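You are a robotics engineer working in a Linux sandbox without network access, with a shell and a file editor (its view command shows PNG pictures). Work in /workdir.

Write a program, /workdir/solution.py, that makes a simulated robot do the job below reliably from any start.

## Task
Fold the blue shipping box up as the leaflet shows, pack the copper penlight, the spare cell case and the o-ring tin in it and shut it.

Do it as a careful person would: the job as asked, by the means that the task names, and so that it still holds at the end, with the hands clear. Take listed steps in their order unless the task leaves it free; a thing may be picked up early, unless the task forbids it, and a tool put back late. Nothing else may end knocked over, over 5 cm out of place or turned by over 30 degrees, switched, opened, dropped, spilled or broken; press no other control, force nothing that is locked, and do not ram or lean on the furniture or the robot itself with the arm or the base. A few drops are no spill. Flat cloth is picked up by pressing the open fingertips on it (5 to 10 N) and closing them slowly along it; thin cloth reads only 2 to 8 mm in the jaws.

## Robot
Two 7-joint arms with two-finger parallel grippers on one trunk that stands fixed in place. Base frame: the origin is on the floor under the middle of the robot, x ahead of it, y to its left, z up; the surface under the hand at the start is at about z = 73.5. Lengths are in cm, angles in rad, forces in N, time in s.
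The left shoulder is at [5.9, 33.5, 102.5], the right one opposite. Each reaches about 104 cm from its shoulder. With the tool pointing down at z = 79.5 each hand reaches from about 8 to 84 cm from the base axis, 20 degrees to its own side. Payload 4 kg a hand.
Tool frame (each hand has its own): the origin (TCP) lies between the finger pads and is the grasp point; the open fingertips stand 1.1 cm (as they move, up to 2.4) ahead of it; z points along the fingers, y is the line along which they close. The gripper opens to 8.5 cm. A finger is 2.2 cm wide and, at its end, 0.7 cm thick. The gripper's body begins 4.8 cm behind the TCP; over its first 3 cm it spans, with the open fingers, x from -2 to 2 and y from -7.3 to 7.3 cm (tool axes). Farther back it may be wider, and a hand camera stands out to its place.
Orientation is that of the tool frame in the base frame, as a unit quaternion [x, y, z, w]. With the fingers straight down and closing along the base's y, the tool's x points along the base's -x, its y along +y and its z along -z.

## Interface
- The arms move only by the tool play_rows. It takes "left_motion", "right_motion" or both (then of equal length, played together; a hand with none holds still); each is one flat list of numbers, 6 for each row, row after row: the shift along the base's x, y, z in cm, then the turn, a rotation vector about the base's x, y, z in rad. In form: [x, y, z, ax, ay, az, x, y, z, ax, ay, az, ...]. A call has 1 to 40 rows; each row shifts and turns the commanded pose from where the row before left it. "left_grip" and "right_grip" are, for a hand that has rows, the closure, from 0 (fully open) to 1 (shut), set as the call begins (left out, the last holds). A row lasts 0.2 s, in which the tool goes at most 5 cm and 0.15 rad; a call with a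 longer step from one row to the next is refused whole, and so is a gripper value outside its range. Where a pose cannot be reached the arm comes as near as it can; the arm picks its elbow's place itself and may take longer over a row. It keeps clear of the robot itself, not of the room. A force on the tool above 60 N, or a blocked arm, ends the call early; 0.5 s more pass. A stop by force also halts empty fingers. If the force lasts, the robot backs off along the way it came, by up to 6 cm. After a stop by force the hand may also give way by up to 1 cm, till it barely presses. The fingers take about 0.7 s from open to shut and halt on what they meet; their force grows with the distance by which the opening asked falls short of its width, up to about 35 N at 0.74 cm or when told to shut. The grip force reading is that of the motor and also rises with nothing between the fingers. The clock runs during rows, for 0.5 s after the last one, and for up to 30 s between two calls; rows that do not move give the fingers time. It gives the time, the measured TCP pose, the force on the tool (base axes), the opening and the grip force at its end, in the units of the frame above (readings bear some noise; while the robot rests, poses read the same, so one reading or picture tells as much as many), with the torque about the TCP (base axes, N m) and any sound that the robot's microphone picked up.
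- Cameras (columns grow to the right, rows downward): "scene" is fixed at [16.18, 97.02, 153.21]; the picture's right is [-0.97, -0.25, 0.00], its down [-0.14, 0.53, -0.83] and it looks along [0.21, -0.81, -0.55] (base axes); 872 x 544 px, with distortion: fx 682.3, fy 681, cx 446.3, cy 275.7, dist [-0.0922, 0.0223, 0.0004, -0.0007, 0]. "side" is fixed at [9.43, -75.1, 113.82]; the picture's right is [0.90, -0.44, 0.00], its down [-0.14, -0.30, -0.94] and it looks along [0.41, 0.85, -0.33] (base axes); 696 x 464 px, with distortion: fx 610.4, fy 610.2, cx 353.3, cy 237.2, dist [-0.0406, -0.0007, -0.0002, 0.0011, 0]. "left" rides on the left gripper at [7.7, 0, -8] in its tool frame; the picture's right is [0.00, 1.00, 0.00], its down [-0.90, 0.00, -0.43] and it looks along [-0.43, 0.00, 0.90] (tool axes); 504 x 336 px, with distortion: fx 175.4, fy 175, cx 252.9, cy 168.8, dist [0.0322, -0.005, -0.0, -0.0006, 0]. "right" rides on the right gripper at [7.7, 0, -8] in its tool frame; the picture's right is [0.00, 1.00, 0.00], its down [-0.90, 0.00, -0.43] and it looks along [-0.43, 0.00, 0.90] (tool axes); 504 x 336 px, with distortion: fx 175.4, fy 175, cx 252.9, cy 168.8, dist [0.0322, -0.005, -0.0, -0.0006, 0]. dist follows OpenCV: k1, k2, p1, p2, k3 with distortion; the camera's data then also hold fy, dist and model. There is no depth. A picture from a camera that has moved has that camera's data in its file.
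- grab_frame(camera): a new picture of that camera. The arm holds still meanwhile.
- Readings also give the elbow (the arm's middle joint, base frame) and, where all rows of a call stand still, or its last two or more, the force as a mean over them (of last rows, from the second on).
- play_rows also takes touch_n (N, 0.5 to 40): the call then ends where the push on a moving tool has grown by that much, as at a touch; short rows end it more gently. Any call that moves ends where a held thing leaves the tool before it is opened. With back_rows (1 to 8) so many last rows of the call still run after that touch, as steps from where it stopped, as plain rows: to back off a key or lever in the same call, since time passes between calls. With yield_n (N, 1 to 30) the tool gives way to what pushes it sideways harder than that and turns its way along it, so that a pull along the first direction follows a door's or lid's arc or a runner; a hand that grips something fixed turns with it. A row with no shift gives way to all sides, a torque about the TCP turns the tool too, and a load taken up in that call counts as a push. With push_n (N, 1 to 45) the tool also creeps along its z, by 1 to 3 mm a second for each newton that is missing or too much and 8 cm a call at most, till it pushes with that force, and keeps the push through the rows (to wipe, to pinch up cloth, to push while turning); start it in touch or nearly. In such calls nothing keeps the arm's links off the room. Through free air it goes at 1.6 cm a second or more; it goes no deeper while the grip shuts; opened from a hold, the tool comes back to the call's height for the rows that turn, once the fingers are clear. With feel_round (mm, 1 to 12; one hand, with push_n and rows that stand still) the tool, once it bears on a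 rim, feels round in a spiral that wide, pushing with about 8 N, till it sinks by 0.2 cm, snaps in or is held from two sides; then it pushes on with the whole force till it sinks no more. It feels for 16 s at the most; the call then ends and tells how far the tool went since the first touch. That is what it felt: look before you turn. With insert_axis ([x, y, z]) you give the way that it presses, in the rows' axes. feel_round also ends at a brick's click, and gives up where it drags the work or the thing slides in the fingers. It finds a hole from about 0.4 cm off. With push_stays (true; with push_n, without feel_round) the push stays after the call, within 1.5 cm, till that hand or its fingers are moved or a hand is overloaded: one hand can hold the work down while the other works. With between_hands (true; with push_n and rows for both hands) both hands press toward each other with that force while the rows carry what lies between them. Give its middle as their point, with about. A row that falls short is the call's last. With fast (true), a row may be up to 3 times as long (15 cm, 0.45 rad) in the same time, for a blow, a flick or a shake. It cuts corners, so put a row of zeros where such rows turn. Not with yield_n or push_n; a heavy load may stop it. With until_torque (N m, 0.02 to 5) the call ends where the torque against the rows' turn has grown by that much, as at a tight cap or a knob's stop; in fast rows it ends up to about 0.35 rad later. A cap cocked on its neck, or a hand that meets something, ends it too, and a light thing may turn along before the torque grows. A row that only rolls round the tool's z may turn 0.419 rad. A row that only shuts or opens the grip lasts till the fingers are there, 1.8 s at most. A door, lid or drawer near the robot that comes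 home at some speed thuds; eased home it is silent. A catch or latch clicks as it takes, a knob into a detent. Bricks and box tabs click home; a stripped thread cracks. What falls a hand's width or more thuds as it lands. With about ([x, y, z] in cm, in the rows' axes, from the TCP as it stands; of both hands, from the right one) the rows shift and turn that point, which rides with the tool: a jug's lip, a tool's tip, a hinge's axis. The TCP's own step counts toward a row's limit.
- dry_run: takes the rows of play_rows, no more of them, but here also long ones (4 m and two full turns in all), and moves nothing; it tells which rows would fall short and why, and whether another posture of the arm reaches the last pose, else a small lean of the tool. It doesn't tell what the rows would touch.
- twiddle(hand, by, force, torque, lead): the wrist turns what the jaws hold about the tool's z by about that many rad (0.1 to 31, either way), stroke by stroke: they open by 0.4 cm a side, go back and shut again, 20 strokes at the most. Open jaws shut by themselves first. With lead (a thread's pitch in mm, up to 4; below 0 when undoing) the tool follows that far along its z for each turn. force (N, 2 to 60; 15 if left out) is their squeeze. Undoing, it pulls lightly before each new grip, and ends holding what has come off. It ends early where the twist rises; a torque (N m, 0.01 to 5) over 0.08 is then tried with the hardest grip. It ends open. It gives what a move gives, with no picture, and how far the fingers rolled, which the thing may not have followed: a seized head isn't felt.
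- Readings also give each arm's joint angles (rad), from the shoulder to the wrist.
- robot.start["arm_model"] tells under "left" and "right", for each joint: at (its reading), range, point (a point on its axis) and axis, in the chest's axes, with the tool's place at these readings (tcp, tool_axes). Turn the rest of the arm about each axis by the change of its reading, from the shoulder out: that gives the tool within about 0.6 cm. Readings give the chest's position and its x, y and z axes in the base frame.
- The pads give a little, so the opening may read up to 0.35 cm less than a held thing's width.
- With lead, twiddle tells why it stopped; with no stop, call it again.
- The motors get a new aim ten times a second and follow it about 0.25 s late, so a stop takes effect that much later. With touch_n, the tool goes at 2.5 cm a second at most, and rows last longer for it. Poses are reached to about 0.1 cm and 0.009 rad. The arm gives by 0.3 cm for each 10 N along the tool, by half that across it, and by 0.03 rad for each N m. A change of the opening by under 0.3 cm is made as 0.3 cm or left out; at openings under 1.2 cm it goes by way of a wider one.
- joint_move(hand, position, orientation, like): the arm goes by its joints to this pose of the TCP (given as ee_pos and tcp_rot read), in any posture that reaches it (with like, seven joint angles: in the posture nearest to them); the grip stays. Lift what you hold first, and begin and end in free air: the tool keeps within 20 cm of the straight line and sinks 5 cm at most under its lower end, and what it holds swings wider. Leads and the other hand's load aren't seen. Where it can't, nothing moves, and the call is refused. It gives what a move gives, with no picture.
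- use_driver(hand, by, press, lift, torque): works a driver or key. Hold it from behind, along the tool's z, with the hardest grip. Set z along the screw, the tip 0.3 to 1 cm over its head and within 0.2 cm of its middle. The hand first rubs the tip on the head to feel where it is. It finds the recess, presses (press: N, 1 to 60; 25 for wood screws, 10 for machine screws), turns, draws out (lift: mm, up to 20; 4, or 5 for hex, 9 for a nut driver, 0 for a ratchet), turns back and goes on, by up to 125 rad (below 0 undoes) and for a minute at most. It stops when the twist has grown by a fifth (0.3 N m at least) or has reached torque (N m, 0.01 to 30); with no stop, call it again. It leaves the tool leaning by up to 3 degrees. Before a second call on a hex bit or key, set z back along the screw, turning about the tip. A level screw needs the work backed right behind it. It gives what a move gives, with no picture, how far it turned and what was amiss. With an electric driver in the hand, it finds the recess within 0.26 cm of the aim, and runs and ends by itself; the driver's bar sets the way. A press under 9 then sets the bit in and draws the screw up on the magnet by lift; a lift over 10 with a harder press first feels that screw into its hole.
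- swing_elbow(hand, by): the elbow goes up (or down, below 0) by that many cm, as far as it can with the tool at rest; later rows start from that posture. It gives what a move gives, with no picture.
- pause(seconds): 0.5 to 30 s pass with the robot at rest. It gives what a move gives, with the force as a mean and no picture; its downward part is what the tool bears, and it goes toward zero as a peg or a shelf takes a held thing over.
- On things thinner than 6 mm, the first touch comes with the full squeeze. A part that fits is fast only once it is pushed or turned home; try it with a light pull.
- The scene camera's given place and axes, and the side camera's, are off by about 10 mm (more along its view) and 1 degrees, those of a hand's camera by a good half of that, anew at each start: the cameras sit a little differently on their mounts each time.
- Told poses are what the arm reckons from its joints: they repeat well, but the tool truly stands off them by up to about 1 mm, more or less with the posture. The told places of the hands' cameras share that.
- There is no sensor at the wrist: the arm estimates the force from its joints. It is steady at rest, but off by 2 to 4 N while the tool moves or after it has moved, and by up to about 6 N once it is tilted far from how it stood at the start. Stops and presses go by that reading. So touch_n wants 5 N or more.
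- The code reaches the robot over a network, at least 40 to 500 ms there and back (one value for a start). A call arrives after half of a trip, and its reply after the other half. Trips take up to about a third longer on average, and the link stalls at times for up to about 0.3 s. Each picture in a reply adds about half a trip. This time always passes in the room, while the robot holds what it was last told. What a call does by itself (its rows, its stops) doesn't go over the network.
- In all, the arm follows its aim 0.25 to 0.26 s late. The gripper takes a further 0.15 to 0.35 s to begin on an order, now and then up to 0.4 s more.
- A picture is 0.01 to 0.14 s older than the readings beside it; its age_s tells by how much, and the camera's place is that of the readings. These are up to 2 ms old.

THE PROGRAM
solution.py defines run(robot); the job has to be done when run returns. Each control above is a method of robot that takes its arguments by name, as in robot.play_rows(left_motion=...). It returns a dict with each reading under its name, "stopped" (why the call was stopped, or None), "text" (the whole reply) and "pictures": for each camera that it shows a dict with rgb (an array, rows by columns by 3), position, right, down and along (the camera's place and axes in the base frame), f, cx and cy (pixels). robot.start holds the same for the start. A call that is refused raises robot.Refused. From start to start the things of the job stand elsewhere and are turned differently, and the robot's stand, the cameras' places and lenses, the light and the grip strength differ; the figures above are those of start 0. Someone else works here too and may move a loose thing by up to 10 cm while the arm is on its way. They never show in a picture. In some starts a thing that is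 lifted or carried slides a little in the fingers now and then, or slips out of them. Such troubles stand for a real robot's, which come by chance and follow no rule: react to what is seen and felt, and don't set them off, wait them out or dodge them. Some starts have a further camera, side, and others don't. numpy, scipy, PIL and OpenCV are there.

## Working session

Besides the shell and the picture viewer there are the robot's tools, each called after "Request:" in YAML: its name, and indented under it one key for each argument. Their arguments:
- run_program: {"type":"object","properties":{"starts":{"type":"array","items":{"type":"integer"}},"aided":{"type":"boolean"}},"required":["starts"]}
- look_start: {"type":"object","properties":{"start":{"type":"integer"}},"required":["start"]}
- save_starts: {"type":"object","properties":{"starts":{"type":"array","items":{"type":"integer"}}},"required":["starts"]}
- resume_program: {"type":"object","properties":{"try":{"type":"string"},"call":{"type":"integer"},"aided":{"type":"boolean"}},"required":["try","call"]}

Start 0 reads:
time: 0.0
left_ee_pos: [49.21, 23.0, 99.0]
left_tcp_rot: [0.0, 1.0, -0.001, 0.001]
left_wrist_force: [0.0, 0.0, 0.0]
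left_wrist_torque: [0.0, 0.0, 0.0]
left_width: 8.53
left_grasp_force: 0.1
left_joint angles: [-0.234, 0.456, -0.682, 1.569, 0.298, 1.222, 2.641]
left_elbow: [23.51, 37.89, 140.38]
right_ee_pos: [48.96, -23.62, 103.1]
right_tcp_rot: [0.0, 1.0, 0.0, 0.001]
right_wrist_force: [0.0, 0.0, 0.0]
right_wrist_torque: [0.0, 0.0, 0.0]
right_width: 8.53
right_grasp_force: 0.1
right_joint angles: [-0.461, 0.55, -1.112, 1.482, 0.494, 1.414, 2.473]
right_elbow: [24.9, -43.29, 138.69]
chest position: [0.0, 0.01, 102.48]
chest axes: [[1.0, 0.0004, 0.0], [-0.0004, 1.0, 0.0], [0.0, 0.0, 1.0]]
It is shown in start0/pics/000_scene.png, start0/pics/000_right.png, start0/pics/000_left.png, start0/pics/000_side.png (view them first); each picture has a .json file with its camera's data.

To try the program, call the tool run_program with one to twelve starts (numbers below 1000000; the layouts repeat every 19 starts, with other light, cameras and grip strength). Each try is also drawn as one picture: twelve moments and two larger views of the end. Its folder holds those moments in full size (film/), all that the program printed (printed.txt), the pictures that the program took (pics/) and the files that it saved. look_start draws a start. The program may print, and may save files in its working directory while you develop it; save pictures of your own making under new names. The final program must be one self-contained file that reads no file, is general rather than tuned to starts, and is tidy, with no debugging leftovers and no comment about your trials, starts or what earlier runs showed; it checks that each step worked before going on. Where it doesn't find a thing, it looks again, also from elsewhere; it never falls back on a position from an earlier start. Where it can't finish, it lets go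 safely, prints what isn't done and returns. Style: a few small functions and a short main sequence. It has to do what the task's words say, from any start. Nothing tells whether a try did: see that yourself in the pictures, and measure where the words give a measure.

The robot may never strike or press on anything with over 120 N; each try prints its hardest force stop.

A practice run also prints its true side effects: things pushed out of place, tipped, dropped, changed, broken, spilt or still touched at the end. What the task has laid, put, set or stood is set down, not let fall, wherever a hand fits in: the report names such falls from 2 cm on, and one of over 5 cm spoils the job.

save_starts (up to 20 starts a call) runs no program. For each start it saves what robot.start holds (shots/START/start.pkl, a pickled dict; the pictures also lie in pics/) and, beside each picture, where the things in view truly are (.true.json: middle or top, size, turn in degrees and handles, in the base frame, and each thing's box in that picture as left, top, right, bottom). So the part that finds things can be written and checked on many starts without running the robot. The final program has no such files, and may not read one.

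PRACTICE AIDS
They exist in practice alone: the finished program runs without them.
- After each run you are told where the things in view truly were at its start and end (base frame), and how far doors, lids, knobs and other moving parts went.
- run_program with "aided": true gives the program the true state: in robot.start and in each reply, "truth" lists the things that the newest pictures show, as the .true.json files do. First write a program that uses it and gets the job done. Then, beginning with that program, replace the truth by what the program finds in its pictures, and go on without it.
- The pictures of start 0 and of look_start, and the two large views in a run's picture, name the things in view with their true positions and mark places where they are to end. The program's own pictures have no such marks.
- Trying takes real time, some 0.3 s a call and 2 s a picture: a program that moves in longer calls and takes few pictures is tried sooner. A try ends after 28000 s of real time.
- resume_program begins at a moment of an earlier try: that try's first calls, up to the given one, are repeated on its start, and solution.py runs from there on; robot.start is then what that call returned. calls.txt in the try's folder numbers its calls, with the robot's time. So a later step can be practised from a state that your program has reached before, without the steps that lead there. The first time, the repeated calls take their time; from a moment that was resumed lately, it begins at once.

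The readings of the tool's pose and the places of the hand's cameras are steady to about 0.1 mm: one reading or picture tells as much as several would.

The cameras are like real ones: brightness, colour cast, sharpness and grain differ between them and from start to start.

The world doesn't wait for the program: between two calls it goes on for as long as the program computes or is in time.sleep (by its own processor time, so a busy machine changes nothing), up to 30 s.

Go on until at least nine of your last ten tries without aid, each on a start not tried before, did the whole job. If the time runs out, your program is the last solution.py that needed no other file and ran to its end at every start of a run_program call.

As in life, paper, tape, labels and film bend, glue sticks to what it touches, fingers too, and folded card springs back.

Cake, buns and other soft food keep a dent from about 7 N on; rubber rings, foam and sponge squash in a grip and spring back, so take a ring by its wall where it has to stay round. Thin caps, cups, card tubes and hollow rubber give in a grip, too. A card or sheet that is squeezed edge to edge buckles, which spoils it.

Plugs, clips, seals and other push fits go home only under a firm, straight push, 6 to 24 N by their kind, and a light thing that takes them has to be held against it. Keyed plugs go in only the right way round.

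```bash
cd /workdir; ls -laR . | head -60; nproc; free -g; python3 -c "import cv2, numpy, scipy; print(cv2.__version__, numpy.__version__, scipy.__version__)"
```

```text
.:
total 16
drwxr-xr-x  4 agent agent 4096 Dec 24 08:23 .
drwxr-xr-x 22 root  root  4096 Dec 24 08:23 ..
drwxr-xr-x  2 agent agent 4096 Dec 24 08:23 pics
drwxr-xr-x  3 agent agent 4096 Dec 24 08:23 start0

./pics:
total 8
drwxr-xr-x 2 agent agent 4096 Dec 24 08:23 .
drwxr-xr-x 4 agent agent 4096 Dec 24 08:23 ..

./start0:
total 12
drwxr-xr-x 3 agent agent 4096 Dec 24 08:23 .
drwxr-xr-x 4 agent agent 4096 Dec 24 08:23 ..
drwxr-xr-x 2 agent agent 4096 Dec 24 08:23 pics

./start0/pics:
total 1640
drwxr-xr-x 2 agent agent   4096 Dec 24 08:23 .
drwxr-xr-x 3 agent agent   4096 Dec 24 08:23 ..
-rw-r--r-- 1 agent agent    270 Jan  1  1970 000_left.json
-rw-r--r-- 1 agent agent 224940 Jan  1  1970 000_left.png
-rw-r--r-- 1 agent agent    271 Jan  1  1970 000_right.json
-rw-r--r-- 1 agent agent 267684 Jan  1  1970 000_right.png
-rw-r--r-- 1 agent agent    274 Jan  1  1970 000_scene.json
-rw-r--r-- 1 agent agent 642436 Jan  1  1970 000_scene.png
-rw-r--r-- 1 agent agent    274 Jan  1  1970 000_side.json
-rw-r--r-- 1 agent agent 515533 Jan  1  1970 000_side.png
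2
               total        used        free      shared  buff/cache   available
Mem:               3           0           3           0           0           3
Swap:              0           0           0
4.12.0 2.3.5 1.16.1
```

View /workdir/start0/pics/000_scene.png

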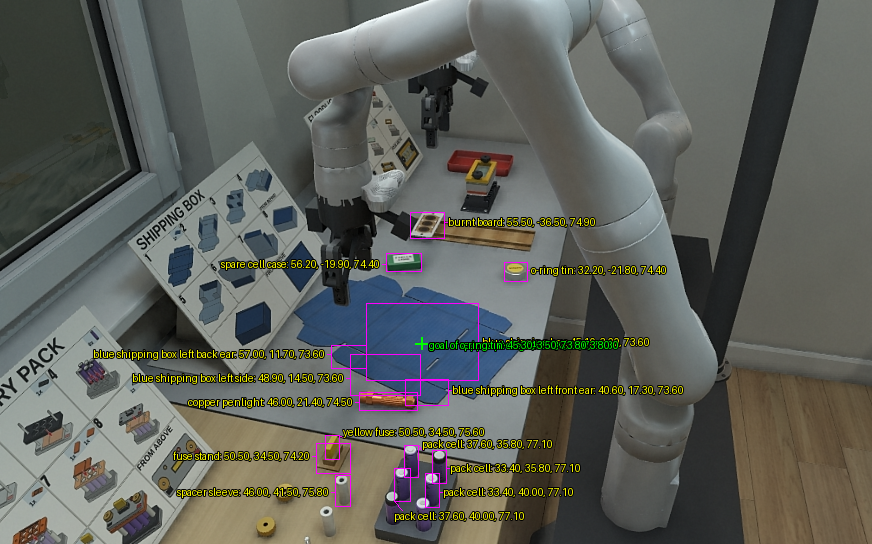

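View /workdir/start0/pics/000_right.png

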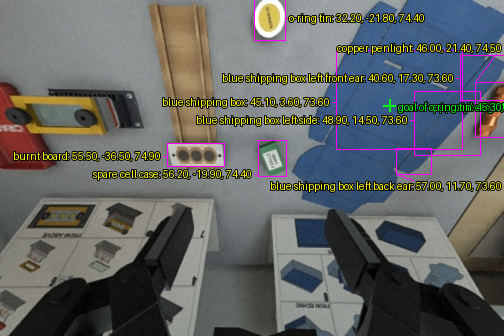

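View /workdir/start0/pics/000_left.png

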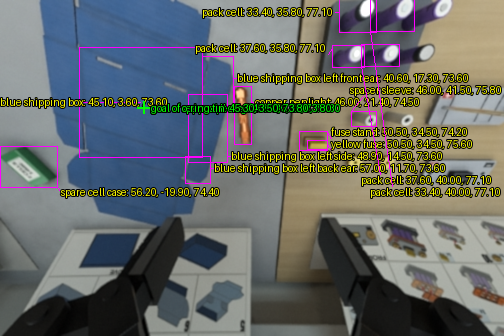

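View /workdir/start0/pics/000_side.png

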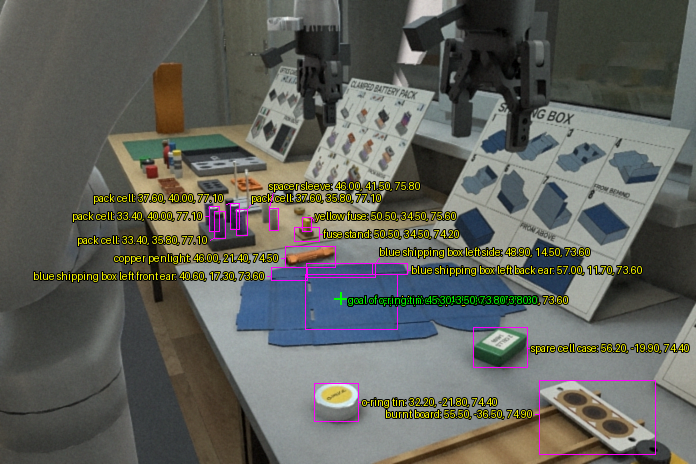

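Request:
save_starts:
  starts: [0,1,2,3,4,5,6,7,8,9,10,11,12,13,14,15,16,17,18]

```text
shots/0: start.pkl, pics/000_scene.true.json, pics/000_right.true.json, pics/000_left.true.json, pics/000_side.true.json
shots/1: start.pkl, pics/000_scene.true.json, pics/000_right.true.json, pics/000_left.true.json, pics/000_side.true.json
shots/2: start.pkl, pics/000_scene.true.json, pics/000_right.true.json, pics/000_left.true.json, pics/000_side.true.json
shots/3: start.pkl, pics/000_scene.true.json, pics/000_right.true.json, pics/000_left.true.json, pics/000_side.true.json
shots/4: start.pkl, pics/000_scene.true.json, pics/000_right.true.json, pics/000_left.true.json, pics/000_side.true.json
shots/5: start.pkl, pics/000_scene.true.json, pics/000_right.true.json, pics/000_left.true.json, pics/000_side.true.json
shots/6: start.pkl, pics/000_scene.true.json, pics/000_right.true.json, pics/000_left.true.json, pics/000_side.true.json
shots/7: start.pkl, pics/000_scene.true.json, pics/000_right.true.json, pics/000_left.true.json, pics/000_side.true.json
shots/8: start.pkl, pics/000_scene.true.json, pics/000_right.true.json, pics/000_left.true.json, pics/000_side.true.json
shots/9: start.pkl, pics/000_scene.true.json, pics/000_right.true.json, pics/000_left.true.json, pics/000_side.true.json
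shots/10: start.pkl, pics/000_scene.true.json, pics/000_right.true.json, pics/000_left.true.json, pics/000_side.true.json
shots/11: start.pkl, pics/000_scene.true.json, pics/000_right.true.json, pics/000_left.true.json, pics/000_side.true.json
shots/12: start.pkl, pics/000_scene.true.json, pics/000_right.true.json, pics/000_left.true.json, pics/000_side.true.json
shots/13: start.pkl, pics/000_scene.true.json, pics/000_right.true.json, pics/000_left.true.json, pics/000_side.true.json
shots/14: start.pkl, pics/000_scene.true.json, pics/000_right.true.json, pics/000_left.true.json, pics/000_side.true.json
shots/15: start.pkl, pics/000_scene.true.json, pics/000_right.true.json, pics/000_left.true.json, pics/000_side.true.json
shots/16: start.pkl, pics/000_scene.true.json, pics/000_right.true.json, pics/000_left.true.json, pics/000_side.true.json
shots/17: start.pkl, pics/000_scene.true.json, pics/000_right.true.json, pics/000_left.true.json, pics/000_side.true.json
shots/18: start.pkl, pics/000_scene.true.json, pics/000_right.true.json, pics/000_left.true.json, pics/000_side.true.json
```

```bash
cd /workdir; cat start0/pics/*.json; ls -R shots | head -40; cat shots/0/pics/*scene.true.json
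```

```text
{"position": [41.49, 22.96, 107.01], "right": [0.0002, 1.0, -0.0027], "down": [0.9023, 0.0009, 0.4311], "along": [0.4311, -0.0025, -0.9023], "f": 175.4, "cx": 252.9, "cy": 168.8, "fy": 175.0, "dist": [0.0322, -0.005, -0.0, -0.0006, 0], "model": "radial", "age_s": 0.084}{"position": [41.25, -23.68, 111.12], "right": [0.0002, 1.0, -0.0007], "down": [0.9025, 0.0001, 0.4308], "along": [0.4308, -0.0007, -0.9025], "f": 175.4, "cx": 252.9, "cy": 168.8, "fy": 175.0, "dist": [0.0322, -0.005, -0.0, -0.0006, 0], "model": "radial", "age_s": 0.071}{"position": [16.18, 97.02, 153.21], "right": [-0.968, -0.2511, 0.0], "down": [-0.1383, 0.5329, -0.8348], "along": [0.2096, -0.808, -0.5506], "f": 682.3, "cx": 446.3, "cy": 275.7, "fy": 681.0, "dist": [-0.0922, 0.0223, 0.0004, -0.0007, 0], "model": "radial", "age_s": 0.067}{"position": [9.43, -75.1, 113.82], "right": [0.9002, -0.4354, 0.0], "down": [-0.143, -0.2956, -0.9445], "along": [0.4113, 0.8503, -0.3284], "f": 610.4, "cx": 353.3, "cy": 237.2, "fy": 610.2, "dist": [-0.0406, -0.0007, -0.0002, 0.0011, 0], "model": "radial", "age_s": 0.073}shots:
0
1
10
11
12
13
14
15
16
17
18
2
3
4
5
6
7
8
9

shots/0:
pics
start.pkl

shots/0/pics:
000_left.json
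000_left.png
000_left.true.json
000_right.json
000_right.png
000_right.true.json
000_scene.json
000_scene.png
000_scene.true.json
000_side.json
000_side.png
000_side.true.json

shots/1:
{"time_s": 0.0, "things": [{"name": "blue shipping box", "centre": [45.1, 3.6, 73.6], "size": [18.3, 12.3, 0.3], "yaw": -109.0, "tilt": 0, "foot_top_z": [73.5, 73.8], "box": [366, 303, 478, 380]}, {"name": "copper penlight", "centre": [46.0, 21.4, 74.5], "size": [2.3, 9.4, 2.0], "yaw": 96.0, "tilt": 0, "foot_top_z": [73.5, 75.5], "box": [359, 392, 417, 410]}, {"name": "blue shipping box inside", "top": [45.3, 3.5, 73.8], "size": [15.6, 8.6], "yaw": -109.0}, {"name": "spare cell case", "centre": [56.2, -19.9, 74.4], "size": [4.0, 7.2, 1.9], "yaw": 113.0, "tilt": 0, "foot_top_z": [73.5, 75.4], "box": [386, 253, 421, 271]}, {"name": "o-ring tin", "centre": [32.2, -21.8, 74.4], "size": [4.9, 4.9, 1.8], "yaw": 18.0, "tilt": 0, "foot_top_z": [73.5, 75.3], "box": [504, 262, 527, 281]}, {"name": "yellow fuse", "centre": [50.5, 34.5, 75.6], "size": [2.9, 0.9, 3.0], "yaw": -90.0, "tilt": 0, "foot_top_z": [74.1, 77.1], "box": [325, 435, 339, 459]}, {"name": "blue shipping box left side", "centre": [48.9, 14.5, 73.6], "moves": "turns", "axis": [0.95, -0.33, 0.0], "pivot": [48.1, 12.2, 73.6], "now": 0.0, "shut_open": [90.0, 0.0], "box": [350, 354, 420, 395]}, {"name": "blue shipping box left front ear", "centre": [40.6, 17.3, 73.6], "handles": [[38.2, 17.2, 73.6]], "moves": "turns", "axis": [0.33, 0.95, 0.0], "pivot": [43.4, 16.4, 73.6], "now": -0.0, "shut_open": [90.0, 0.0], "box": [405, 379, 448, 405]}, {"name": "fuse stand", "centre": [50.5, 34.5, 74.2], "size": [4.8, 3.6, 1.5], "yaw": -90.0, "tilt": 0, "foot_top_z": [73.5, 75.0], "box": [316, 443, 350, 473]}, {"name": "pack cell", "centre": [37.6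, 35.8, 77.1], "size": [1.8, 1.8, 6.5], "yaw": -90.0, "tilt": 0, "foot_top_z": [73.9, 80.4], "box": [404, 445, 418, 477]}, {"name": "blue shipping box left back ear", "centre": [57.0, 11.7, 73.6], "handles": [[58.6, 10.1, 73.6]], "moves": "turns", "axis": [-0.33, -0.95, 0.0], "pivot": [54.4, 12.6, 73.6], "now": 0.0, "shut_open": [90.0, 0.0], "box": [331, 345, 366, 368]}, {"name": "pack cell", "centre": [33.4, 35.8, 77.1], "size": [1.8, 1.8, 6.5], "yaw": -90.0, "tilt": 180, "foot_top_z": [73.9, 80.4], "box": [432, 450, 446, 483]}, {"name": "spacer sleeve", "centre": [46.0, 41.5, 75.8], "size": [1.6, 1.6, 4.6], "yaw": -90.0, "tilt": 0, "foot_top_z": [73.5, 78.1], "box": [335, 475, 350, 506]}, {"name": "pack cell", "centre": [37.6, 40.0, 77.1], "size": [1.8, 1.8, 6.5], "yaw": -90.0, "tilt": 0, "foot_top_z": [73.9, 80.4], "box": [394, 468, 410, 501]}, {"name": "burnt board", "centre": [55.5, -36.5, 74.9], "size": [11.6, 5.2, 0.3], "yaw": -90.0, "tilt": 0, "foot_top_z": [74.7, 75.0], "box": [410, 212, 444, 238]}, {"name": "pack cell", "centre": [33.4, 40.0, 77.1], "size": [1.8, 1.8, 6.5], "yaw": -90.0, "tilt": 0, "foot_top_z": [73.9, 80.4], "box": [425, 473, 439, 507]}]}
```

```bash
cd /workdir; cat > showtruth.py <<'E'
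import json,sys,glob
for s in sys.argv[1:]:
    seen={}
    for f in sorted(glob.glob(f'shots/{s}/pics/*.true.json')):
        for t in json.load(open(f))['things']:
            seen.setdefault(t['name'],t)
    print('--',s)
    for n,t in seen.items():
        if any(k in n for k in ['box','penl','cell case','tin']):
            t=dict(t);t.pop('box',None);print(t)
    print([n for n in seen if not any(k in n for k in ['box','penl','cell case','tin'])])
E
python3 showtruth.py 0 1 2; python3 -c "
import pickle
d=pickle.load(open('shots/0/start.pkl','rb'))
for k,v in d.items():
    if k!='pictures': print(k,v)
print({k:(v if k!='rgb' else v.shape) for k,v in d['pictures']['left'].items()})
"
```

```text
-- 0
{'name': 'blue shipping box', 'centre': [45.1, 3.6, 73.6], 'size': [18.3, 12.3, 0.3], 'yaw': -109.0, 'tilt': 0, 'foot_top_z': [73.5, 73.8]}
{'name': 'copper penlight', 'centre': [46.0, 21.4, 74.5], 'size': [2.3, 9.4, 2.0], 'yaw': 96.0, 'tilt': 0, 'foot_top_z': [73.5, 75.5]}
{'name': 'blue shipping box inside', 'top': [45.3, 3.5, 73.8], 'size': [15.6, 8.6], 'yaw': -109.0}
{'name': 'spare cell case', 'centre': [56.2, -19.9, 74.4], 'size': [4.0, 7.2, 1.9], 'yaw': 113.0, 'tilt': 0, 'foot_top_z': [73.5, 75.4]}
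{'name': 'o-ring tin', 'centre': [32.2, -21.8, 74.4], 'size': [4.9, 4.9, 1.8], 'yaw': 18.0, 'tilt': 0, 'foot_top_z': [73.5, 75.3]}
{'name': 'blue shipping box left side', 'centre': [48.9, 14.5, 73.6], 'moves': 'turns', 'axis': [0.95, -0.33, 0.0], 'pivot': [48.1, 12.2, 73.6], 'now': 0.0, 'shut_open': [90.0, 0.0]}
{'name': 'blue shipping box left front ear', 'centre': [40.6, 17.3, 73.6], 'handles': [[38.2, 17.2, 73.6]], 'moves': 'turns', 'axis': [0.33, 0.95, 0.0], 'pivot': [43.4, 16.4, 73.6], 'now': -0.0, 'shut_open': [90.0, 0.0]}
{'name': 'blue shipping box left back ear', 'centre': [57.0, 11.7, 73.6], 'handles': [[58.6, 10.1, 73.6]], 'moves': 'turns', 'axis': [-0.33, -0.95, 0.0], 'pivot': [54.4, 12.6, 73.6], 'now': 0.0, 'shut_open': [90.0, 0.0]}
['yellow fuse', 'fuse stand', 'pack cell', 'spacer sleeve', 'burnt board']
-- 1
{'name': 'blue shipping box', 'centre': [40.0, 2.0, 73.6], 'size': [18.3, 12.3, 0.3], 'yaw': -66.0, 'tilt': 0, 'foot_top_z': [73.5, 73.8]}
{'name': 'copper penlight', 'centre': [50.3, 24.7, 74.5], 'size': [2.3, 9.4, 2.0], 'yaw': -78.0, 'tilt': 0, 'foot_top_z': [73.5, 75.5]}
{'name': 'blue shipping box inside', 'top': [40.1, 2.1, 73.8], 'size': [15.6, 8.6], 'yaw': -66.0}
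{'name': 'spare cell case', 'centre': [54.3, -20.0, 74.4], 'size': [4.0, 7.2, 1.9], 'yaw': -41.0, 'tilt': 0, 'foot_top_z': [73.5, 75.4]}
{'name': 'o-ring tin', 'centre': [34.1, -19.3, 74.4], 'size': [4.9, 4.9, 1.8], 'yaw': 94.0, 'tilt': 0, 'foot_top_z': [73.5, 75.3]}
{'name': 'blue shipping box left lid wing', 'centre': [51.2, 18.4, 73.6], 'handles': [[51.7, 20.2, 73.6]], 'moves': 'turns', 'axis': [0.91, 0.4, 0.0], 'pivot': [51.7, 16.7, 73.6], 'now': 0.0, 'shut_open': [90.0, 0.0]}
{'name': 'blue shipping box left back ear', 'centre': [43.1, 16.0, 73.6], 'handles': [[45.4, 16.0, 73.6]], 'moves': 'turns', 'axis': [0.4, -0.91, 0.0], 'pivot': [40.6, 15.0, 73.6], 'now': 0.0, 'shut_open': [90.0, 0.0]}
{'name': 'blue shipping box lid', 'centre': [55.2, 8.7, 73.6], 'moves': 'turns', 'axis': [0.4, -0.91, 0.0], 'pivot': [50.0, 6.4, 73.6], 'now': -0.0, 'shut_open': [90.0, 0.0]}
{'name': 'blue shipping box left side', 'centre': [35.3, 12.6, 73.6], 'moves': 'turns', 'axis': [0.91, 0.4, 0.0], 'pivot': [36.3, 10.4, 73.6], 'now': 0.0, 'shut_open': [90.0, 0.0]}
{'name': 'blue shipping box lid flap', 'centre': [62.1, 11.8, 73.6], 'handles': [[63.3, 12.3, 73.6]], 'moves': 'turns', 'axis': [0.4, -0.91, 0.0], 'pivot': [60.3, 11.0, 73.6], 'now': 0.0, 'shut_open': [90.0, 0.0]}
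{'name': 'blue shipping box back wall', 'centre': [47.8, 5.5, 73.6], 'moves': 'turns', 'axis': [0.4, -0.91, 0.0], 'pivot': [45.6, 4.5, 73.6], 'now': -0.0, 'shut_open': [90.0, 0.0]}
{'name': 'blue shipping box right front ear', 'centre': [36.6, -12.1, 73.6], 'handles': [[34.4, -12.6, 73.6]], 'moves': 'turns', 'axis': [-0.4, 0.91, 0.0], 'pivot': [39.3, -11.0, 73.6], 'now': -0.0, 'shut_open': [90.0, 0.0]}
{'name': 'blue shipping box right side', 'centre': [44.6, -8.6, 73.6], 'moves': 'turns', 'axis': [-0.91, -0.4, 0.0], 'pivot': [43.7, -6.4, 73.6], 'now': 0.0, 'shut_open': [90.0, 0.0]}
['yellow fuse', 'fuse stand', 'pack cell']
-- 2
{'name': 'blue shipping box', 'centre': [45.0, 3.7, 73.6], 'size': [18.3, 12.3, 0.3], 'yaw': -72.0, 'tilt': 0, 'foot_top_z': [73.5, 73.8]}
{'name': 'copper penlight', 'centre': [53.7, 27.1, 74.5], 'size': [2.3, 9.4, 2.0], 'yaw': -29.0, 'tilt': 0, 'foot_top_z': [73.5, 75.5]}
{'name': 'blue shipping box inside', 'top': [45.1, 3.8, 73.8], 'size': [15.6, 8.6], 'yaw': -72.0}
{'name': 'spare cell case', 'centre': [52.5, -16.0, 74.4], 'size': [4.0, 7.2, 1.9], 'yaw': -167.0, 'tilt': 0, 'foot_top_z': [73.5, 75.4]}
{'name': 'o-ring tin', 'centre': [31.8, -19.7, 74.4], 'size': [4.9, 4.9, 1.8], 'yaw': 166.0, 'tilt': 0, 'foot_top_z': [73.5, 75.3]}
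{'name': 'blue shipping box left back ear', 'centre': [49.5, 17.3, 73.6], 'handles': [[51.8, 17.0, 73.6]], 'moves': 'turns', 'axis': [0.31, -0.95, 0.0], 'pivot': [46.9, 16.6, 73.6], 'now': 0.0, 'shut_open': [90.0, 0.0]}
{'name': 'blue shipping box left lid wing', 'centre': [57.8, 18.9, 73.6], 'handles': [[58.4, 20.6, 73.6]], 'moves': 'turns', 'axis': [0.95, 0.31, 0.0], 'pivot': [58.1, 17.1, 73.6], 'now': 0.0, 'shut_open': [90.0, 0.0]}
{'name': 'blue shipping box left side', 'centre': [41.4, 14.7, 73.6], 'moves': 'turns', 'axis': [0.95, 0.31, 0.0], 'pivot': [42.1, 12.4, 73.6], 'now': 0.0, 'shut_open': [90.0, 0.0]}
{'name': 'blue shipping box back wall', 'centre': [53.1, 6.4, 73.6], 'moves': 'turns', 'axis': [0.31, -0.95, 0.0], 'pivot': [50.8, 5.6, 73.6], 'now': -0.0, 'shut_open': [90.0, 0.0]}
{'name': 'blue shipping box lid', 'centre': [60.8, 8.9, 73.6], 'moves': 'turns', 'axis': [0.31, -0.95, 0.0], 'pivot': [55.4, 7.1, 73.6], 'now': -0.0, 'shut_open': [90.0, 0.0]}
{'name': 'blue shipping box right side', 'centre': [48.6, -7.3, 73.6], 'moves': 'turns', 'axis': [-0.95, -0.31, 0.0], 'pivot': [47.8, -5.0, 73.6], 'now': 0.0, 'shut_open': [90.0, 0.0]}
{'name': 'blue shipping box right front ear', 'centre': [40.2, -10.0, 73.6], 'handles': [[37.9, -10.3, 73.6]], 'moves': 'turns', 'axis': [-0.31, 0.95, 0.0], 'pivot': [43.0, -9.1, 73.6], 'now': -0.0, 'shut_open': [90.0, 0.0]}
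['burnt board', 'ribbed parts rest', 'yellow fuse', 'lamp thumb nut']
stopped None
text time: 0.0
left_ee_pos: [49.21, 23.0, 99.0]
left_tcp_rot: [0.0, 1.0, -0.001, 0.001]
left_wrist_force: [0.0, 0.0, 0.0]
left_wrist_torque: [0.0, 0.0, 0.0]
left_width: 8.53
left_grasp_force: 0.1
left_joint angles: [-0.234, 0.456, -0.682, 1.569, 0.298, 1.222, 2.641]
left_elbow: [23.51, 37.89, 140.38]
right_ee_pos: [48.96, -23.62, 103.1]
right_tcp_rot: [0.0, 1.0, 0.0, 0.001]
right_wrist_force: [0.0, 0.0, 0.0]
right_wrist_torque: [0.0, 0.0, 0.0]
right_width: 8.53
right_grasp_force: 0.1
right_joint angles: [-0.461, 0.55, -1.112, 1.482, 0.494, 1.414, 2.473]
right_elbow: [24.9, -43.29, 138.69]
chest position: [0.0, 0.01, 102.48]
chest axes: [[1.0, 0.0004, 0.0], [-0.0004, 1.0, 0.0], [0.0, 0.0, 1.0]]
time 0.0
left_ee_pos [49.21, 23.0, 99.0]
left_tcp_rot [0.0, 1.0, -0.001, 0.001]
left_wrist_force [0.0, 0.0, 0.0]
left_wrist_torque [0.0, 0.0, 0.0]
left_width 8.53
left_grasp_force 0.1
left_joint angles [-0.234, 0.456, -0.682, 1.569, 0.298, 1.222, 2.641]
left_elbow [23.51, 37.89, 140.38]
right_ee_pos [48.96, -23.62, 103.1]
right_tcp_rot [0.0, 1.0, 0.0, 0.001]
right_wrist_force [0.0, 0.0, 0.0]
right_wrist_torque [0.0, 0.0, 0.0]
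right_width 8.53
right_grasp_force 0.1
right_joint angles [-0.461, 0.55, -1.112, 1.482, 0.494, 1.414, 2.473]
right_elbow [24.9, -43.29, 138.69]
chest position [0.0, 0.01, 102.48]
chest axes [[1.0, 0.0004, 0.0], [-0.0004, 1.0, 0.0], [0.0, 0.0, 1.0]]
arm_model {'left': {'at': [-0.23335, 0.45536, -0.68242, 1.5687, 0.29793, 1.22208, 2.64086], 'range': [[-3.05433, 3.05433], [-2.19911, 2.19911], [-3.05433, 3.05433], [0.03491, 2.53073], [-3.05433, 3.05433], [-2.04204, 2.04204], [-3.05433, 3.05433]], 'point': [[6.0, 33.0, -12.84], [5.88, 33.52, 0.0], [14.73, 36.28, 18.89], [23.49, 37.86, 37.97], [40.45, 27.87, 31.07], [49.18, 23.06, 27.47], [49.19, 23.01, 10.73]], 'axis': [[0.0, 0.0, -1.0], [-0.2312, 0.9729, 0.0], [0.4278, 0.1017, 0.8981], [0.3716, 0.886, -0.2773], [0.8248, -0.4522, -0.3394], [0.4803, 0.8771, -0.0013], [0.0015, -0.0023, -1.0]], 'slides': [False, False, False, False, False, False, False], 'tcp': [49.22, 22.97, -3.48], 'tool_axes': [[-1.0, 0.0002, -0.0015], [0.0002, 1.0, -0.0023], [0.0015, -0.0023, -1.0]]}, 'right': {'at': [-0.46077, 0.54978, -1.1109, 1.48248, 0.49463, 1.41319, 2.47313], 'range': [[-3.05433, 3.05433], [-2.19911, 2.19911], [-3.05433, 3.05433], [0.03491, 2.53073], [-3.05433, 3.05433], [-2.04204, 2.04204], [-3.05433, 3.05433]], 'point': [[6.0, -33.0, -12.84], [5.76, -33.48, 0.0], [15.32, -38.94, 17.94], [24.86, -43.36, 36.17], [40.72, -30.15, 33.22], [48.93, -23.65, 31.57], [48.94, -23.64, 14.83]], 'axis': [[0.0, 0.0, 1.0], [0.4447, 0.8957, 0.0], [-0.468, 0.2324, -0.8526], [-0.487, 0.7373, 0.4682], [-0.7758, -0.6114, 0.1559], [-0.6191, 0.7853, -0.0008], [-0.0014, -0.0001, 1.0]], 'slides': [False, False, False, False, False, False, False], 'tcp': [48.96, -23.64, 0.62], 'tool_axes': [[-1.0, 0.0008, -0.0014], [0.0008, 1.0, 0.0001], [0.0014, 0.0001, -1.0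]]}}
{'position': array([ 41.49,  22.96, 107.01]), 'right': array([ 2.0e-04,  1.0e+00, -2.7e-03]), 'down': array([9.023e-01, 9.000e-04, 4.311e-01]), 'along': array([ 0.4311, -0.0025, -0.9023]), 'f': 175.4, 'cx': 252.9, 'cy': 168.8, 'fy': 175.0, 'dist': array([ 0.0322, -0.005 , -0.    , -0.0006,  0.    ]), 'model': 'radial', 'age_s': 0.084, 'rgb': (336, 504, 3)}
```

```bash
cd /workdir; python3 -c "
from PIL import Image
im=Image.open('shots/0/pics/000_scene.png').crop((110,130,350,390)).resize((960,1040),Image.LANCZOS); im.save('/tmp/a.png')
ims=[Image.open(f'shots/{i}/pics/000_scene.png').resize((436,272)) for i in range(19)]
W=Image.new('RGB',(436*4,272*5))
for i,m in enumerate(ims): W.paste(m,(i%4*436,i//4*272))
W.save('/tmp/b.png')
"
```

```text
(no output)
```

View /tmp/a.png

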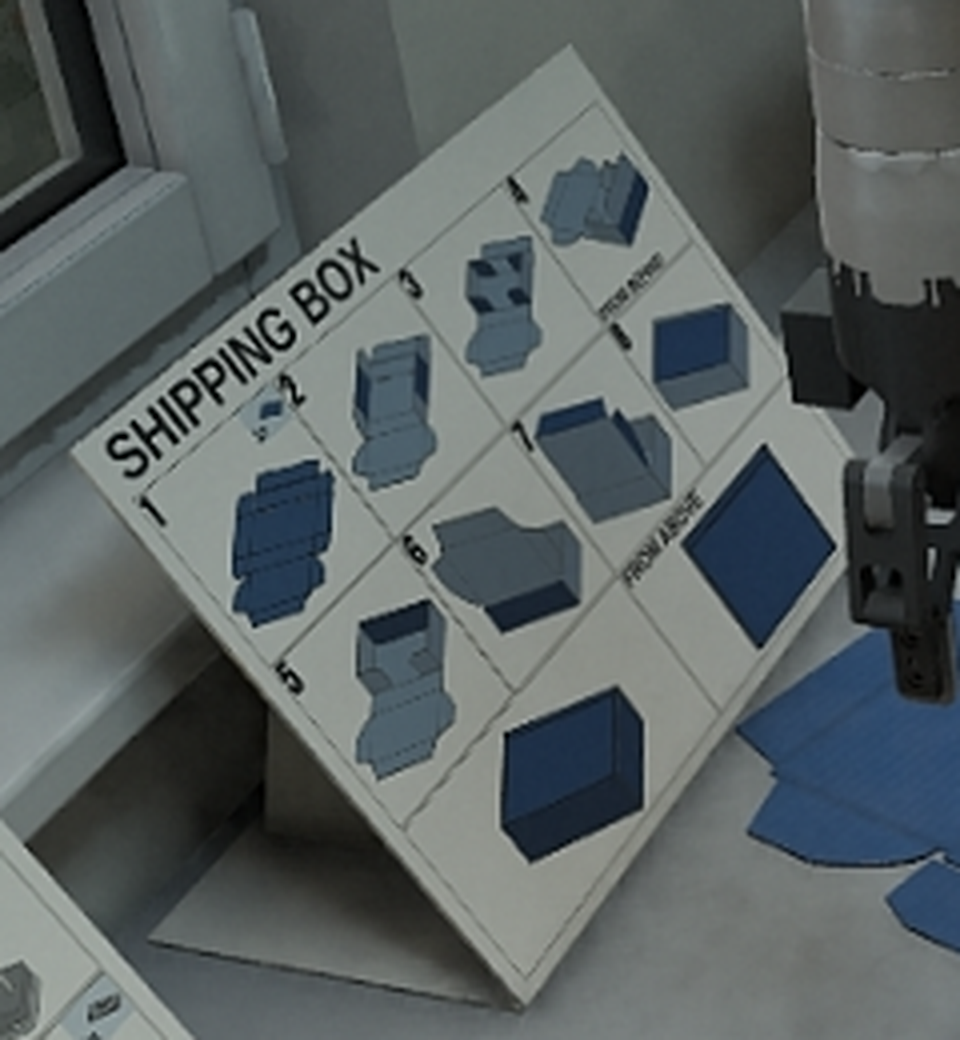

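View /tmp/b.png

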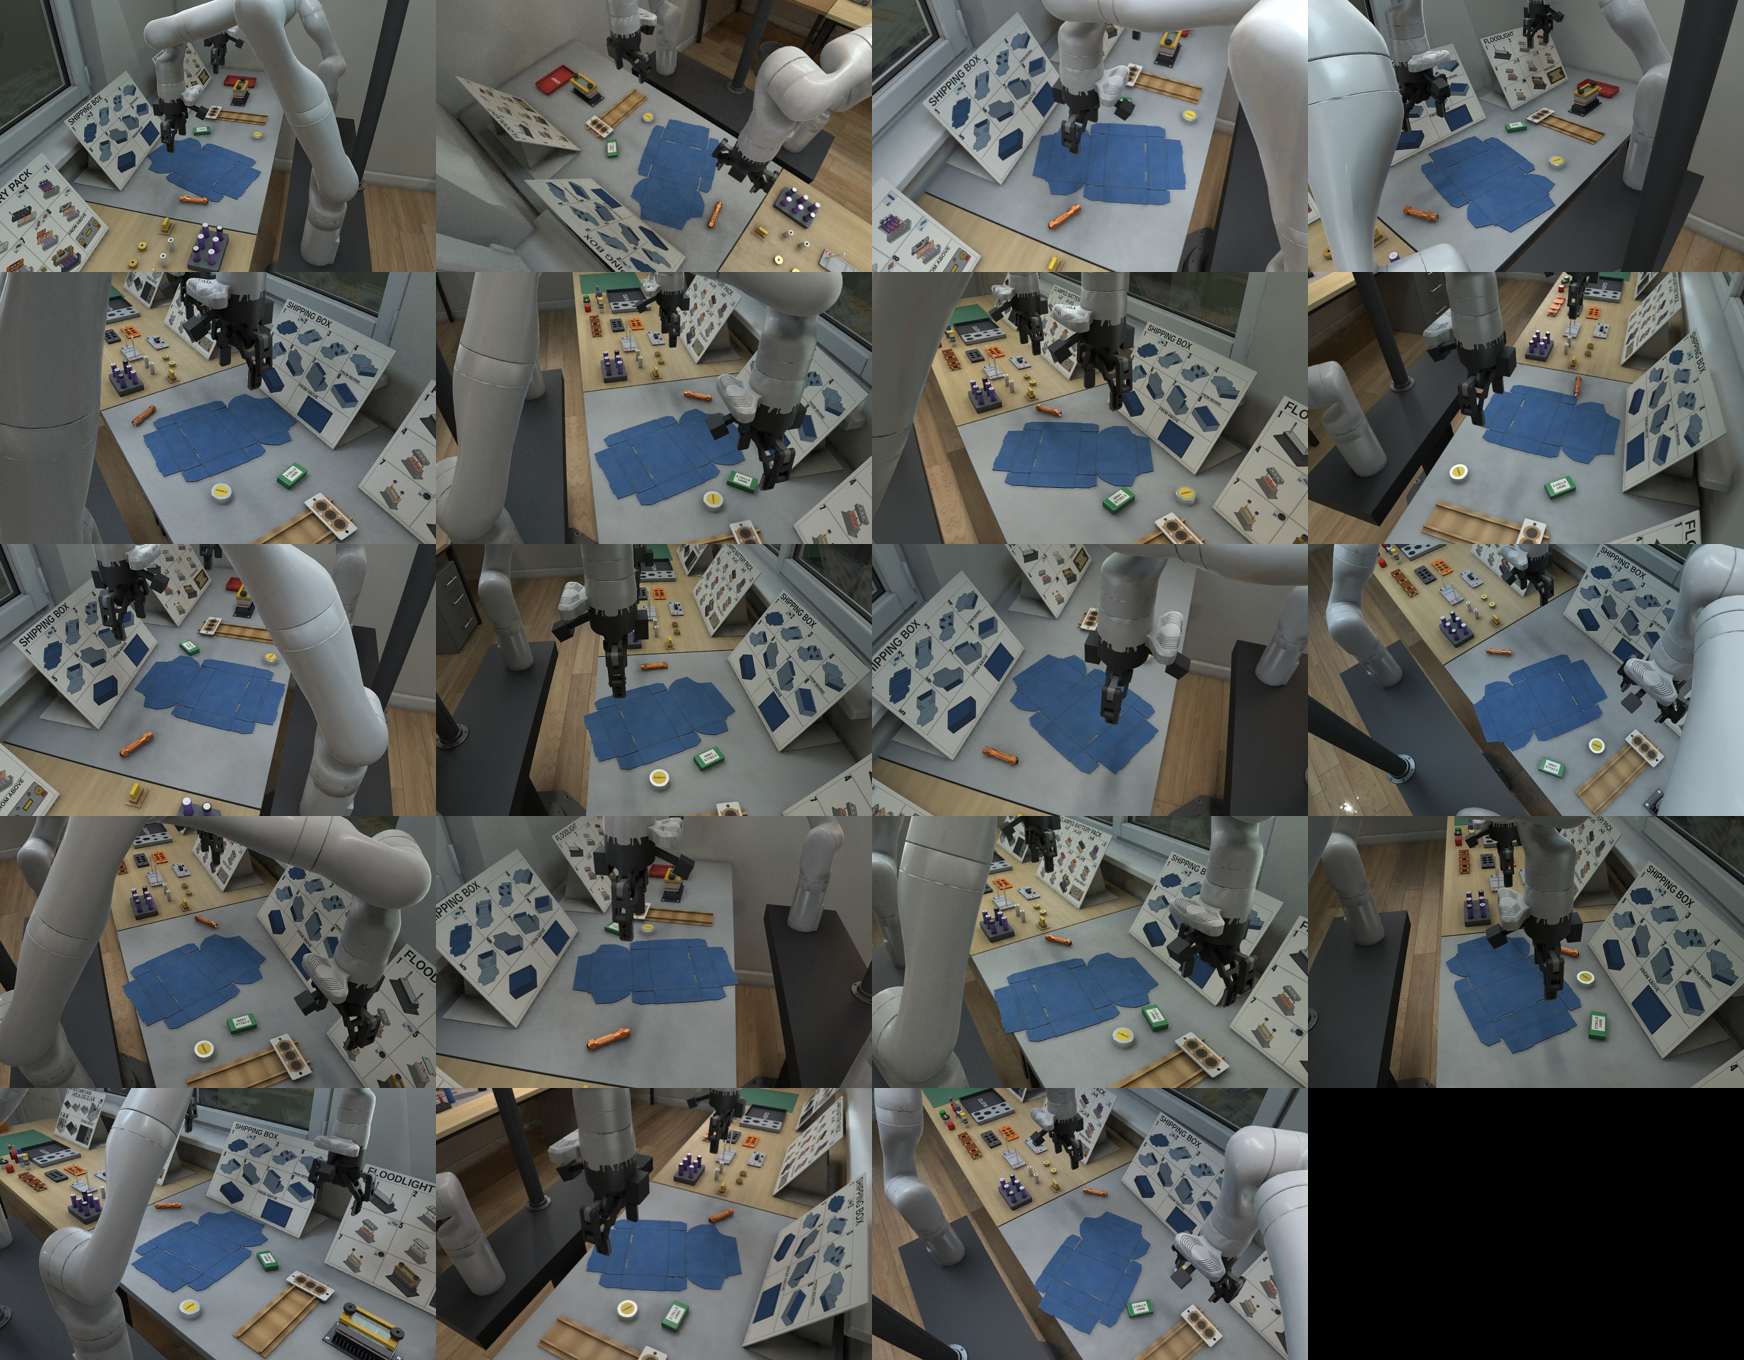

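```bash
cd /workdir; cat > geo.py <<'E'
import json,sys,glob,pickle,numpy as np
from collections import defaultdict
parts=defaultdict(list); others=defaultdict(list)
for s in range(19):
    seen={}
    for f in sorted(glob.glob(f'shots/{s}/pics/*.true.json')):
        for t in json.load(open(f))['things']:
            seen.setdefault(t['name'],t)
    d=pickle.load(open(f'shots/{s}/start.pkl','rb'))
    b=seen.get('blue shipping box')
    g=lambda n:(seen[n]['centre'],seen[n]['yaw']) if n in seen else None
    print(s,b['centre'],b['yaw'],b['size'],g('copper penlight'),g('spare cell case'),g('o-ring tin'),d['left_ee_pos'],d['right_ee_pos'],d['chest position'])
    a=np.radians(b['yaw']+90); R=np.array([[np.cos(a),np.sin(a),0],[-np.sin(a),np.cos(a),0],[0,0,1]]); c=np.array(b['centre'])
    for n,t in seen.items():
        if 'pivot' in t and 'shipping' in n:
            parts[n].append(np.r_[R@(t['centre']-c),R@(t['pivot']-c),R@t['axis'],R@(np.array(t.get('handles',[c])[0])-c),t['shut_open']])
        elif 'inside' in n: parts[n].append(np.r_[R@(t['top']-c),t['size']])
        elif 'centre' in t: others[n].append(t['centre'])
np.set_printoptions(precision=2,suppress=True,linewidth=200)
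for n,v in sorted(parts.items()): print(n,len(v),np.mean(v,0),np.std(v,0).max().round(2))
for n,v in sorted(others.items()): print(n,len(v),np.min(v,0),np.max(v,0))
E
python3 geo.py
```

```text
0 [45.1, 3.6, 73.6] -109.0 [18.3, 12.3, 0.3] ([46.0, 21.4, 74.5], 96.0) ([56.2, -19.9, 74.4], 113.0) ([32.2, -21.8, 74.4], 18.0) [49.21, 23.0, 99.0] [48.96, -23.62, 103.1] [0.0, 0.01, 102.48]
1 [40.0, 2.0, 73.6] -66.0 [18.3, 12.3, 0.3] ([50.3, 24.7, 74.5], -78.0) ([54.3, -20.0, 74.4], -41.0) ([34.1, -19.3, 74.4], 94.0) [48.9, 23.78, 102.2] [42.94, -16.49, 107.43] [-0.0, -0.03, 102.48]
2 [45.0, 3.7, 73.6] -72.0 [18.3, 12.3, 0.3] ([53.7, 27.1, 74.5], -29.0) ([52.5, -16.0, 74.4], -167.0) ([31.8, -19.7, 74.4], 166.0) [50.79, 19.3, 100.71] [50.72, -19.49, 102.51] [0.0, -0.01, 102.48]
3 [46.7, -9.8, 73.6] 77.0 [18.3, 12.3, 0.3] ([43.6, 12.9, 74.5], -69.0) ([52.5, -34.3, 74.4], -34.0) ([29.0, -25.6, 74.4], -114.0) [45.69, 5.15, 96.87] [55.33, -51.12, 100.72] [0.0, -0.0, 102.48]
4 [46.2, 1.9, 73.6] -94.0 [18.3, 12.3, 0.3] ([34.2, 19.3, 74.5], -62.0) ([56.2, -22.8, 74.4], -79.0) ([38.6, -18.1, 74.4], 132.0) [52.07, 15.53, 101.95] [41.68, -19.3, 107.58] [-0.01, 0.01, 102.49]
5 [42.8, -4.8, 73.6] -75.0 [18.3, 12.3, 0.3] ([61.4, 18.0, 74.5], -121.0) ([61.1, -19.6, 74.4], -129.0) ([51.7, -23.5, 74.4], 76.0) [50.81, 19.38, 97.06] [51.9, -34.52, 100.19] [0.01, 0.01, 102.49]
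6 [50.8, 3.2, 73.6] -123.0 [18.3, 12.3, 0.3] ([56.7, 22.5, 74.5], 31.0) ([55.0, -21.2, 74.4], 101.0) ([69.7, -28.1, 74.4], 164.0) [51.19, 18.17, 100.01] [50.69, -19.61, 104.24] [0.01, 0.0, 102.48]
7 [44.4, -1.7, 73.6] -91.0 [18.3, 12.3, 0.3] ([54.6, 16.9, 74.5], 6.0) ([58.6, -24.8, 74.4], -50.0) ([32.0, -28.5, 74.4], -46.0) [51.99, 15.65, 103.36] [44.97, -30.49, 104.85] [-0.01, 0.0, 102.48]
8 [36.0, 1.2, 73.6] -93.0 [18.3, 12.3, 0.3] ([51.9, 26.6, 74.5], -28.0) ([53.7, -16.6, 74.4], 51.0) ([25.7, -17.3, 74.4], -113.0) [51.22, 18.26, 104.76] [43.33, -15.32, 106.61] [0.02, 0.01, 102.46]
9 [48.8, 2.3, 73.6] -72.0 [18.3, 12.3, 0.3] ([53.4, 26.4, 74.5], -86.0) ([64.1, -13.0, 74.4], 112.0) ([50.8, -17.8, 74.4], 175.0) [47.79, 25.9, 102.08] [43.66, -14.69, 105.38] [0.02, 0.01, 102.47]
10 [54.1, -3.5, 73.6] -117.0 [18.3, 12.3, 0.3] ([71.9, 15.4, 74.5], 86.0) ([59.8, -27.7, 74.4], 5.0) ([44.6, -29.4, 74.4], 175.0) [44.22, 12.56, 105.14] [53.4, -32.91, 100.91] [-0.0, -0.01, 102.48]
11 [46.7, -9.4, 73.6] 75.0 [18.3, 12.3, 0.3] ([42.5, 16.3, 74.5], 45.0) ([29.9, -27.8, 74.4], 31.0) ([44.6, -31.7, 74.4], -63.0) [53.48, 9.5, 100.71] [46.86, -34.24, 106.18] [-0.0, -0.0, 102.48]
12 [39.1, -7.1, 73.6] -76.0 [18.3, 12.3, 0.3] ([54.5, 17.1, 74.5], 33.0) ([48.7, -28.3, 74.4], 86.0) ([36.9, -32.1, 74.4], 95.0) [53.8, 7.44, 104.92] [57.08, -49.0, 97.01] [0.02, -0.01, 102.48]
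13 [45.5, -3.1, 73.6] -75.0 [18.3, 12.3, 0.3] ([55.4, 25.0, 74.5], -53.0) ([65.4, -18.7, 74.4], 68.0) ([55.7, -20.3, 74.4], 172.0) [49.71, 21.95, 102.26] [48.15, -25.16, 103.56] [0.0, 0.01, 102.48]
14 [39.2, -6.4, 73.6] -98.0 [18.3, 12.3, 0.3] ([50.5, 16.9, 74.5], -148.0) ([54.3, -27.3, 74.4], 165.0) ([44.1, -28.3, 74.4], -64.0) [44.64, 11.13, 103.49] [50.49, -42.15, 96.92] [0.0, 0.01, 102.47]
15 [48.5, 2.0, 73.6] 18.0 [18.3, 12.3, 0.3] ([65.0, 16.0, 74.5], -124.0) ([66.4, -12.3, 74.4], -20.0) ([67.8, 3.2, 74.4], 121.0) [49.41, 22.67, 97.47] [51.9, -16.2, 97.43] [0.02, 0.0, 102.47]
16 [46.3, -13.0, 73.6] -88.0 [18.3, 12.3, 0.3] ([58.1, 13.2, 74.5], 47.0) ([56.7, -32.1, 74.4], 148.0) ([28.9, -30.0, 74.4], 0.0) [58.68, 6.21, 104.69] [59.46, -47.06, 97.38] [-0.0, 0.01, 102.47]
17 [39.6, -3.8, 73.6] -68.0 [18.3, 12.3, 0.3] ([54.3, 19.6, 74.5], 146.0) ([55.6, -20.8, 74.4], -2.0) ([44.6, -24.3, 74.4], 58.0) [51.1, 18.56, 100.36] [47.18, -26.99, 103.52] [-0.01, -0.01, 102.47]
18 [39.3, 0.1, 73.6] -63.0 [18.3, 12.3, 0.3] ([61.5, 28.0, 74.5], -140.0) ([44.8, -17.4, 74.4], -114.0) ([63.5, -16.1, 74.4], 56.0) [48.32, 24.82, 99.72] [47.88, -25.77, 102.57] [0.01, 0.03, 102.47]
blue shipping box back wall 6 [ 8.56  0.    0.    6.14  0.01  0.    0.   -1.    0.    0.    0.    0.   90.    0.  ] 0.04
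blue shipping box front wall 4 [-8.59  0.01  0.   -6.17  0.02  0.   -0.    1.    0.    0.    0.    0.   90.    0.  ] 0.06
blue shipping box inner wall 3 [-13.97  -0.     0.   -11.61  -0.04   0.    -0.     1.     0.   -15.58  -0.01   0.    90.     0.  ] 0.07
blue shipping box inside 19 [ 0.18 -0.01  0.2  15.6   8.6 ] 0.05
blue shipping box left back ear 15 [ 8.55 11.52  0.    5.86 11.61  0.   -0.   -1.    0.   10.6  10.56  0.   90.    0.  ] 0.06
blue shipping box left front ear 7 [ -8.71  11.56   0.    -5.78  11.64   0.     0.     1.     0.   -10.99  10.63   0.    90.     0.  ] 0.06
blue shipping box left lid wing 12 [16.93 10.42  0.   16.67  8.65  0.    1.   -0.    0.   18.06 11.85  0.   90.    0.  ] 0.06
blue shipping box left side 11 [ 0.03 11.57  0.    0.01  9.15  0.    1.   -0.    0.    0.    0.    0.   90.    0.  ] 0.05
blue shipping box lid 7 [16.64 -0.03  0.   10.96 -0.03  0.   -0.   -1.    0.    0.    0.    0.   90.    0.  ] 0.06
blue shipping box lid flap 4 [24.22 -0.06  0.   22.27 -0.05  0.   -0.   -1.    0.   25.47 -0.07  0.   90.    0.  ] 0.07
blue shipping box right back ear 6 [  8.53 -11.54   0.     5.82 -11.64   0.     0.    -1.     0.    10.6  -11.14   0.    90.     0.  ] 0.08
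blue shipping box right front ear 6 [ -8.8  -11.52   0.    -5.87 -11.6    0.     0.     1.     0.   -11.05 -11.09   0.    90.     0.  ] 0.06
blue shipping box right lid wing 5 [ 16.88 -10.49   0.    16.63  -8.72   0.    -1.     0.     0.    18.05 -11.94   0.    90.     0.  ] 0.08
blue shipping box right side 10 [ -0.02 -11.56   0.    -0.01  -9.15   0.    -1.     0.     0.     0.     0.     0.    90.     0.  ] 0.07
blue shipping box wall top 3 [-11.3    0.     0.   -10.95   0.02   0.    -0.     1.     0.     0.     0.     0.    90.     0.  ] 0.09
blue shipping box 19 [ 36.  -13.   73.6] [54.1  3.7 73.6]
burnt board 14 [ 50.5 -46.5  74.9] [ 65.5 -31.5  74.9]
cell block 1 [45.5 45.  74.6] [45.5 45.  74.6]
copper penlight 19 [34.2 12.9 74.5] [71.9 28.  74.5]
cover pane 5 [ 41.5 -65.   80.4] [ 46.5 -55.   80.4]
front frame 5 [ 41.5 -65.   81.1] [ 46.5 -55.   81.1]
fuse stand 10 [45.5 29.5 74.2] [55.5 39.5 74.2]
lamp thumb nut 12 [ 41.5 -60.   82.3] [ 56.5 -45.   82.3]
leaflet 4 [ 72.4 -65.   86.8] [77.4  3.9 86.8]
new board 3 [ 46.5 -65.   77.5] [ 46.5 -60.   77.5]
o-ring tin 19 [ 25.7 -32.1  74.4] [69.7  3.2 74.4]
pack cell 12 [32.6 30.8 77.1] [47.6 40.8 77.1]
reflector block 3 [ 46.5 -65.   79.2] [ 46.5 -60.   79.2]
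ribbed parts rest 11 [ 45.  -46.5  74.1] [ 55.  -31.5  74.1]
spacer plate 3 [ 46.5 -65.   78. ] [ 46.5 -60.   78. ]
spacer sleeve 1 [46.  41.5 75.8] [46.  41.5 75.8]
spare cell case 19 [ 29.9 -34.3  74.4] [ 66.4 -12.3  74.4]
yellow fuse 15 [45.5 24.5 75.6] [60.5 39.5 75.6]
```

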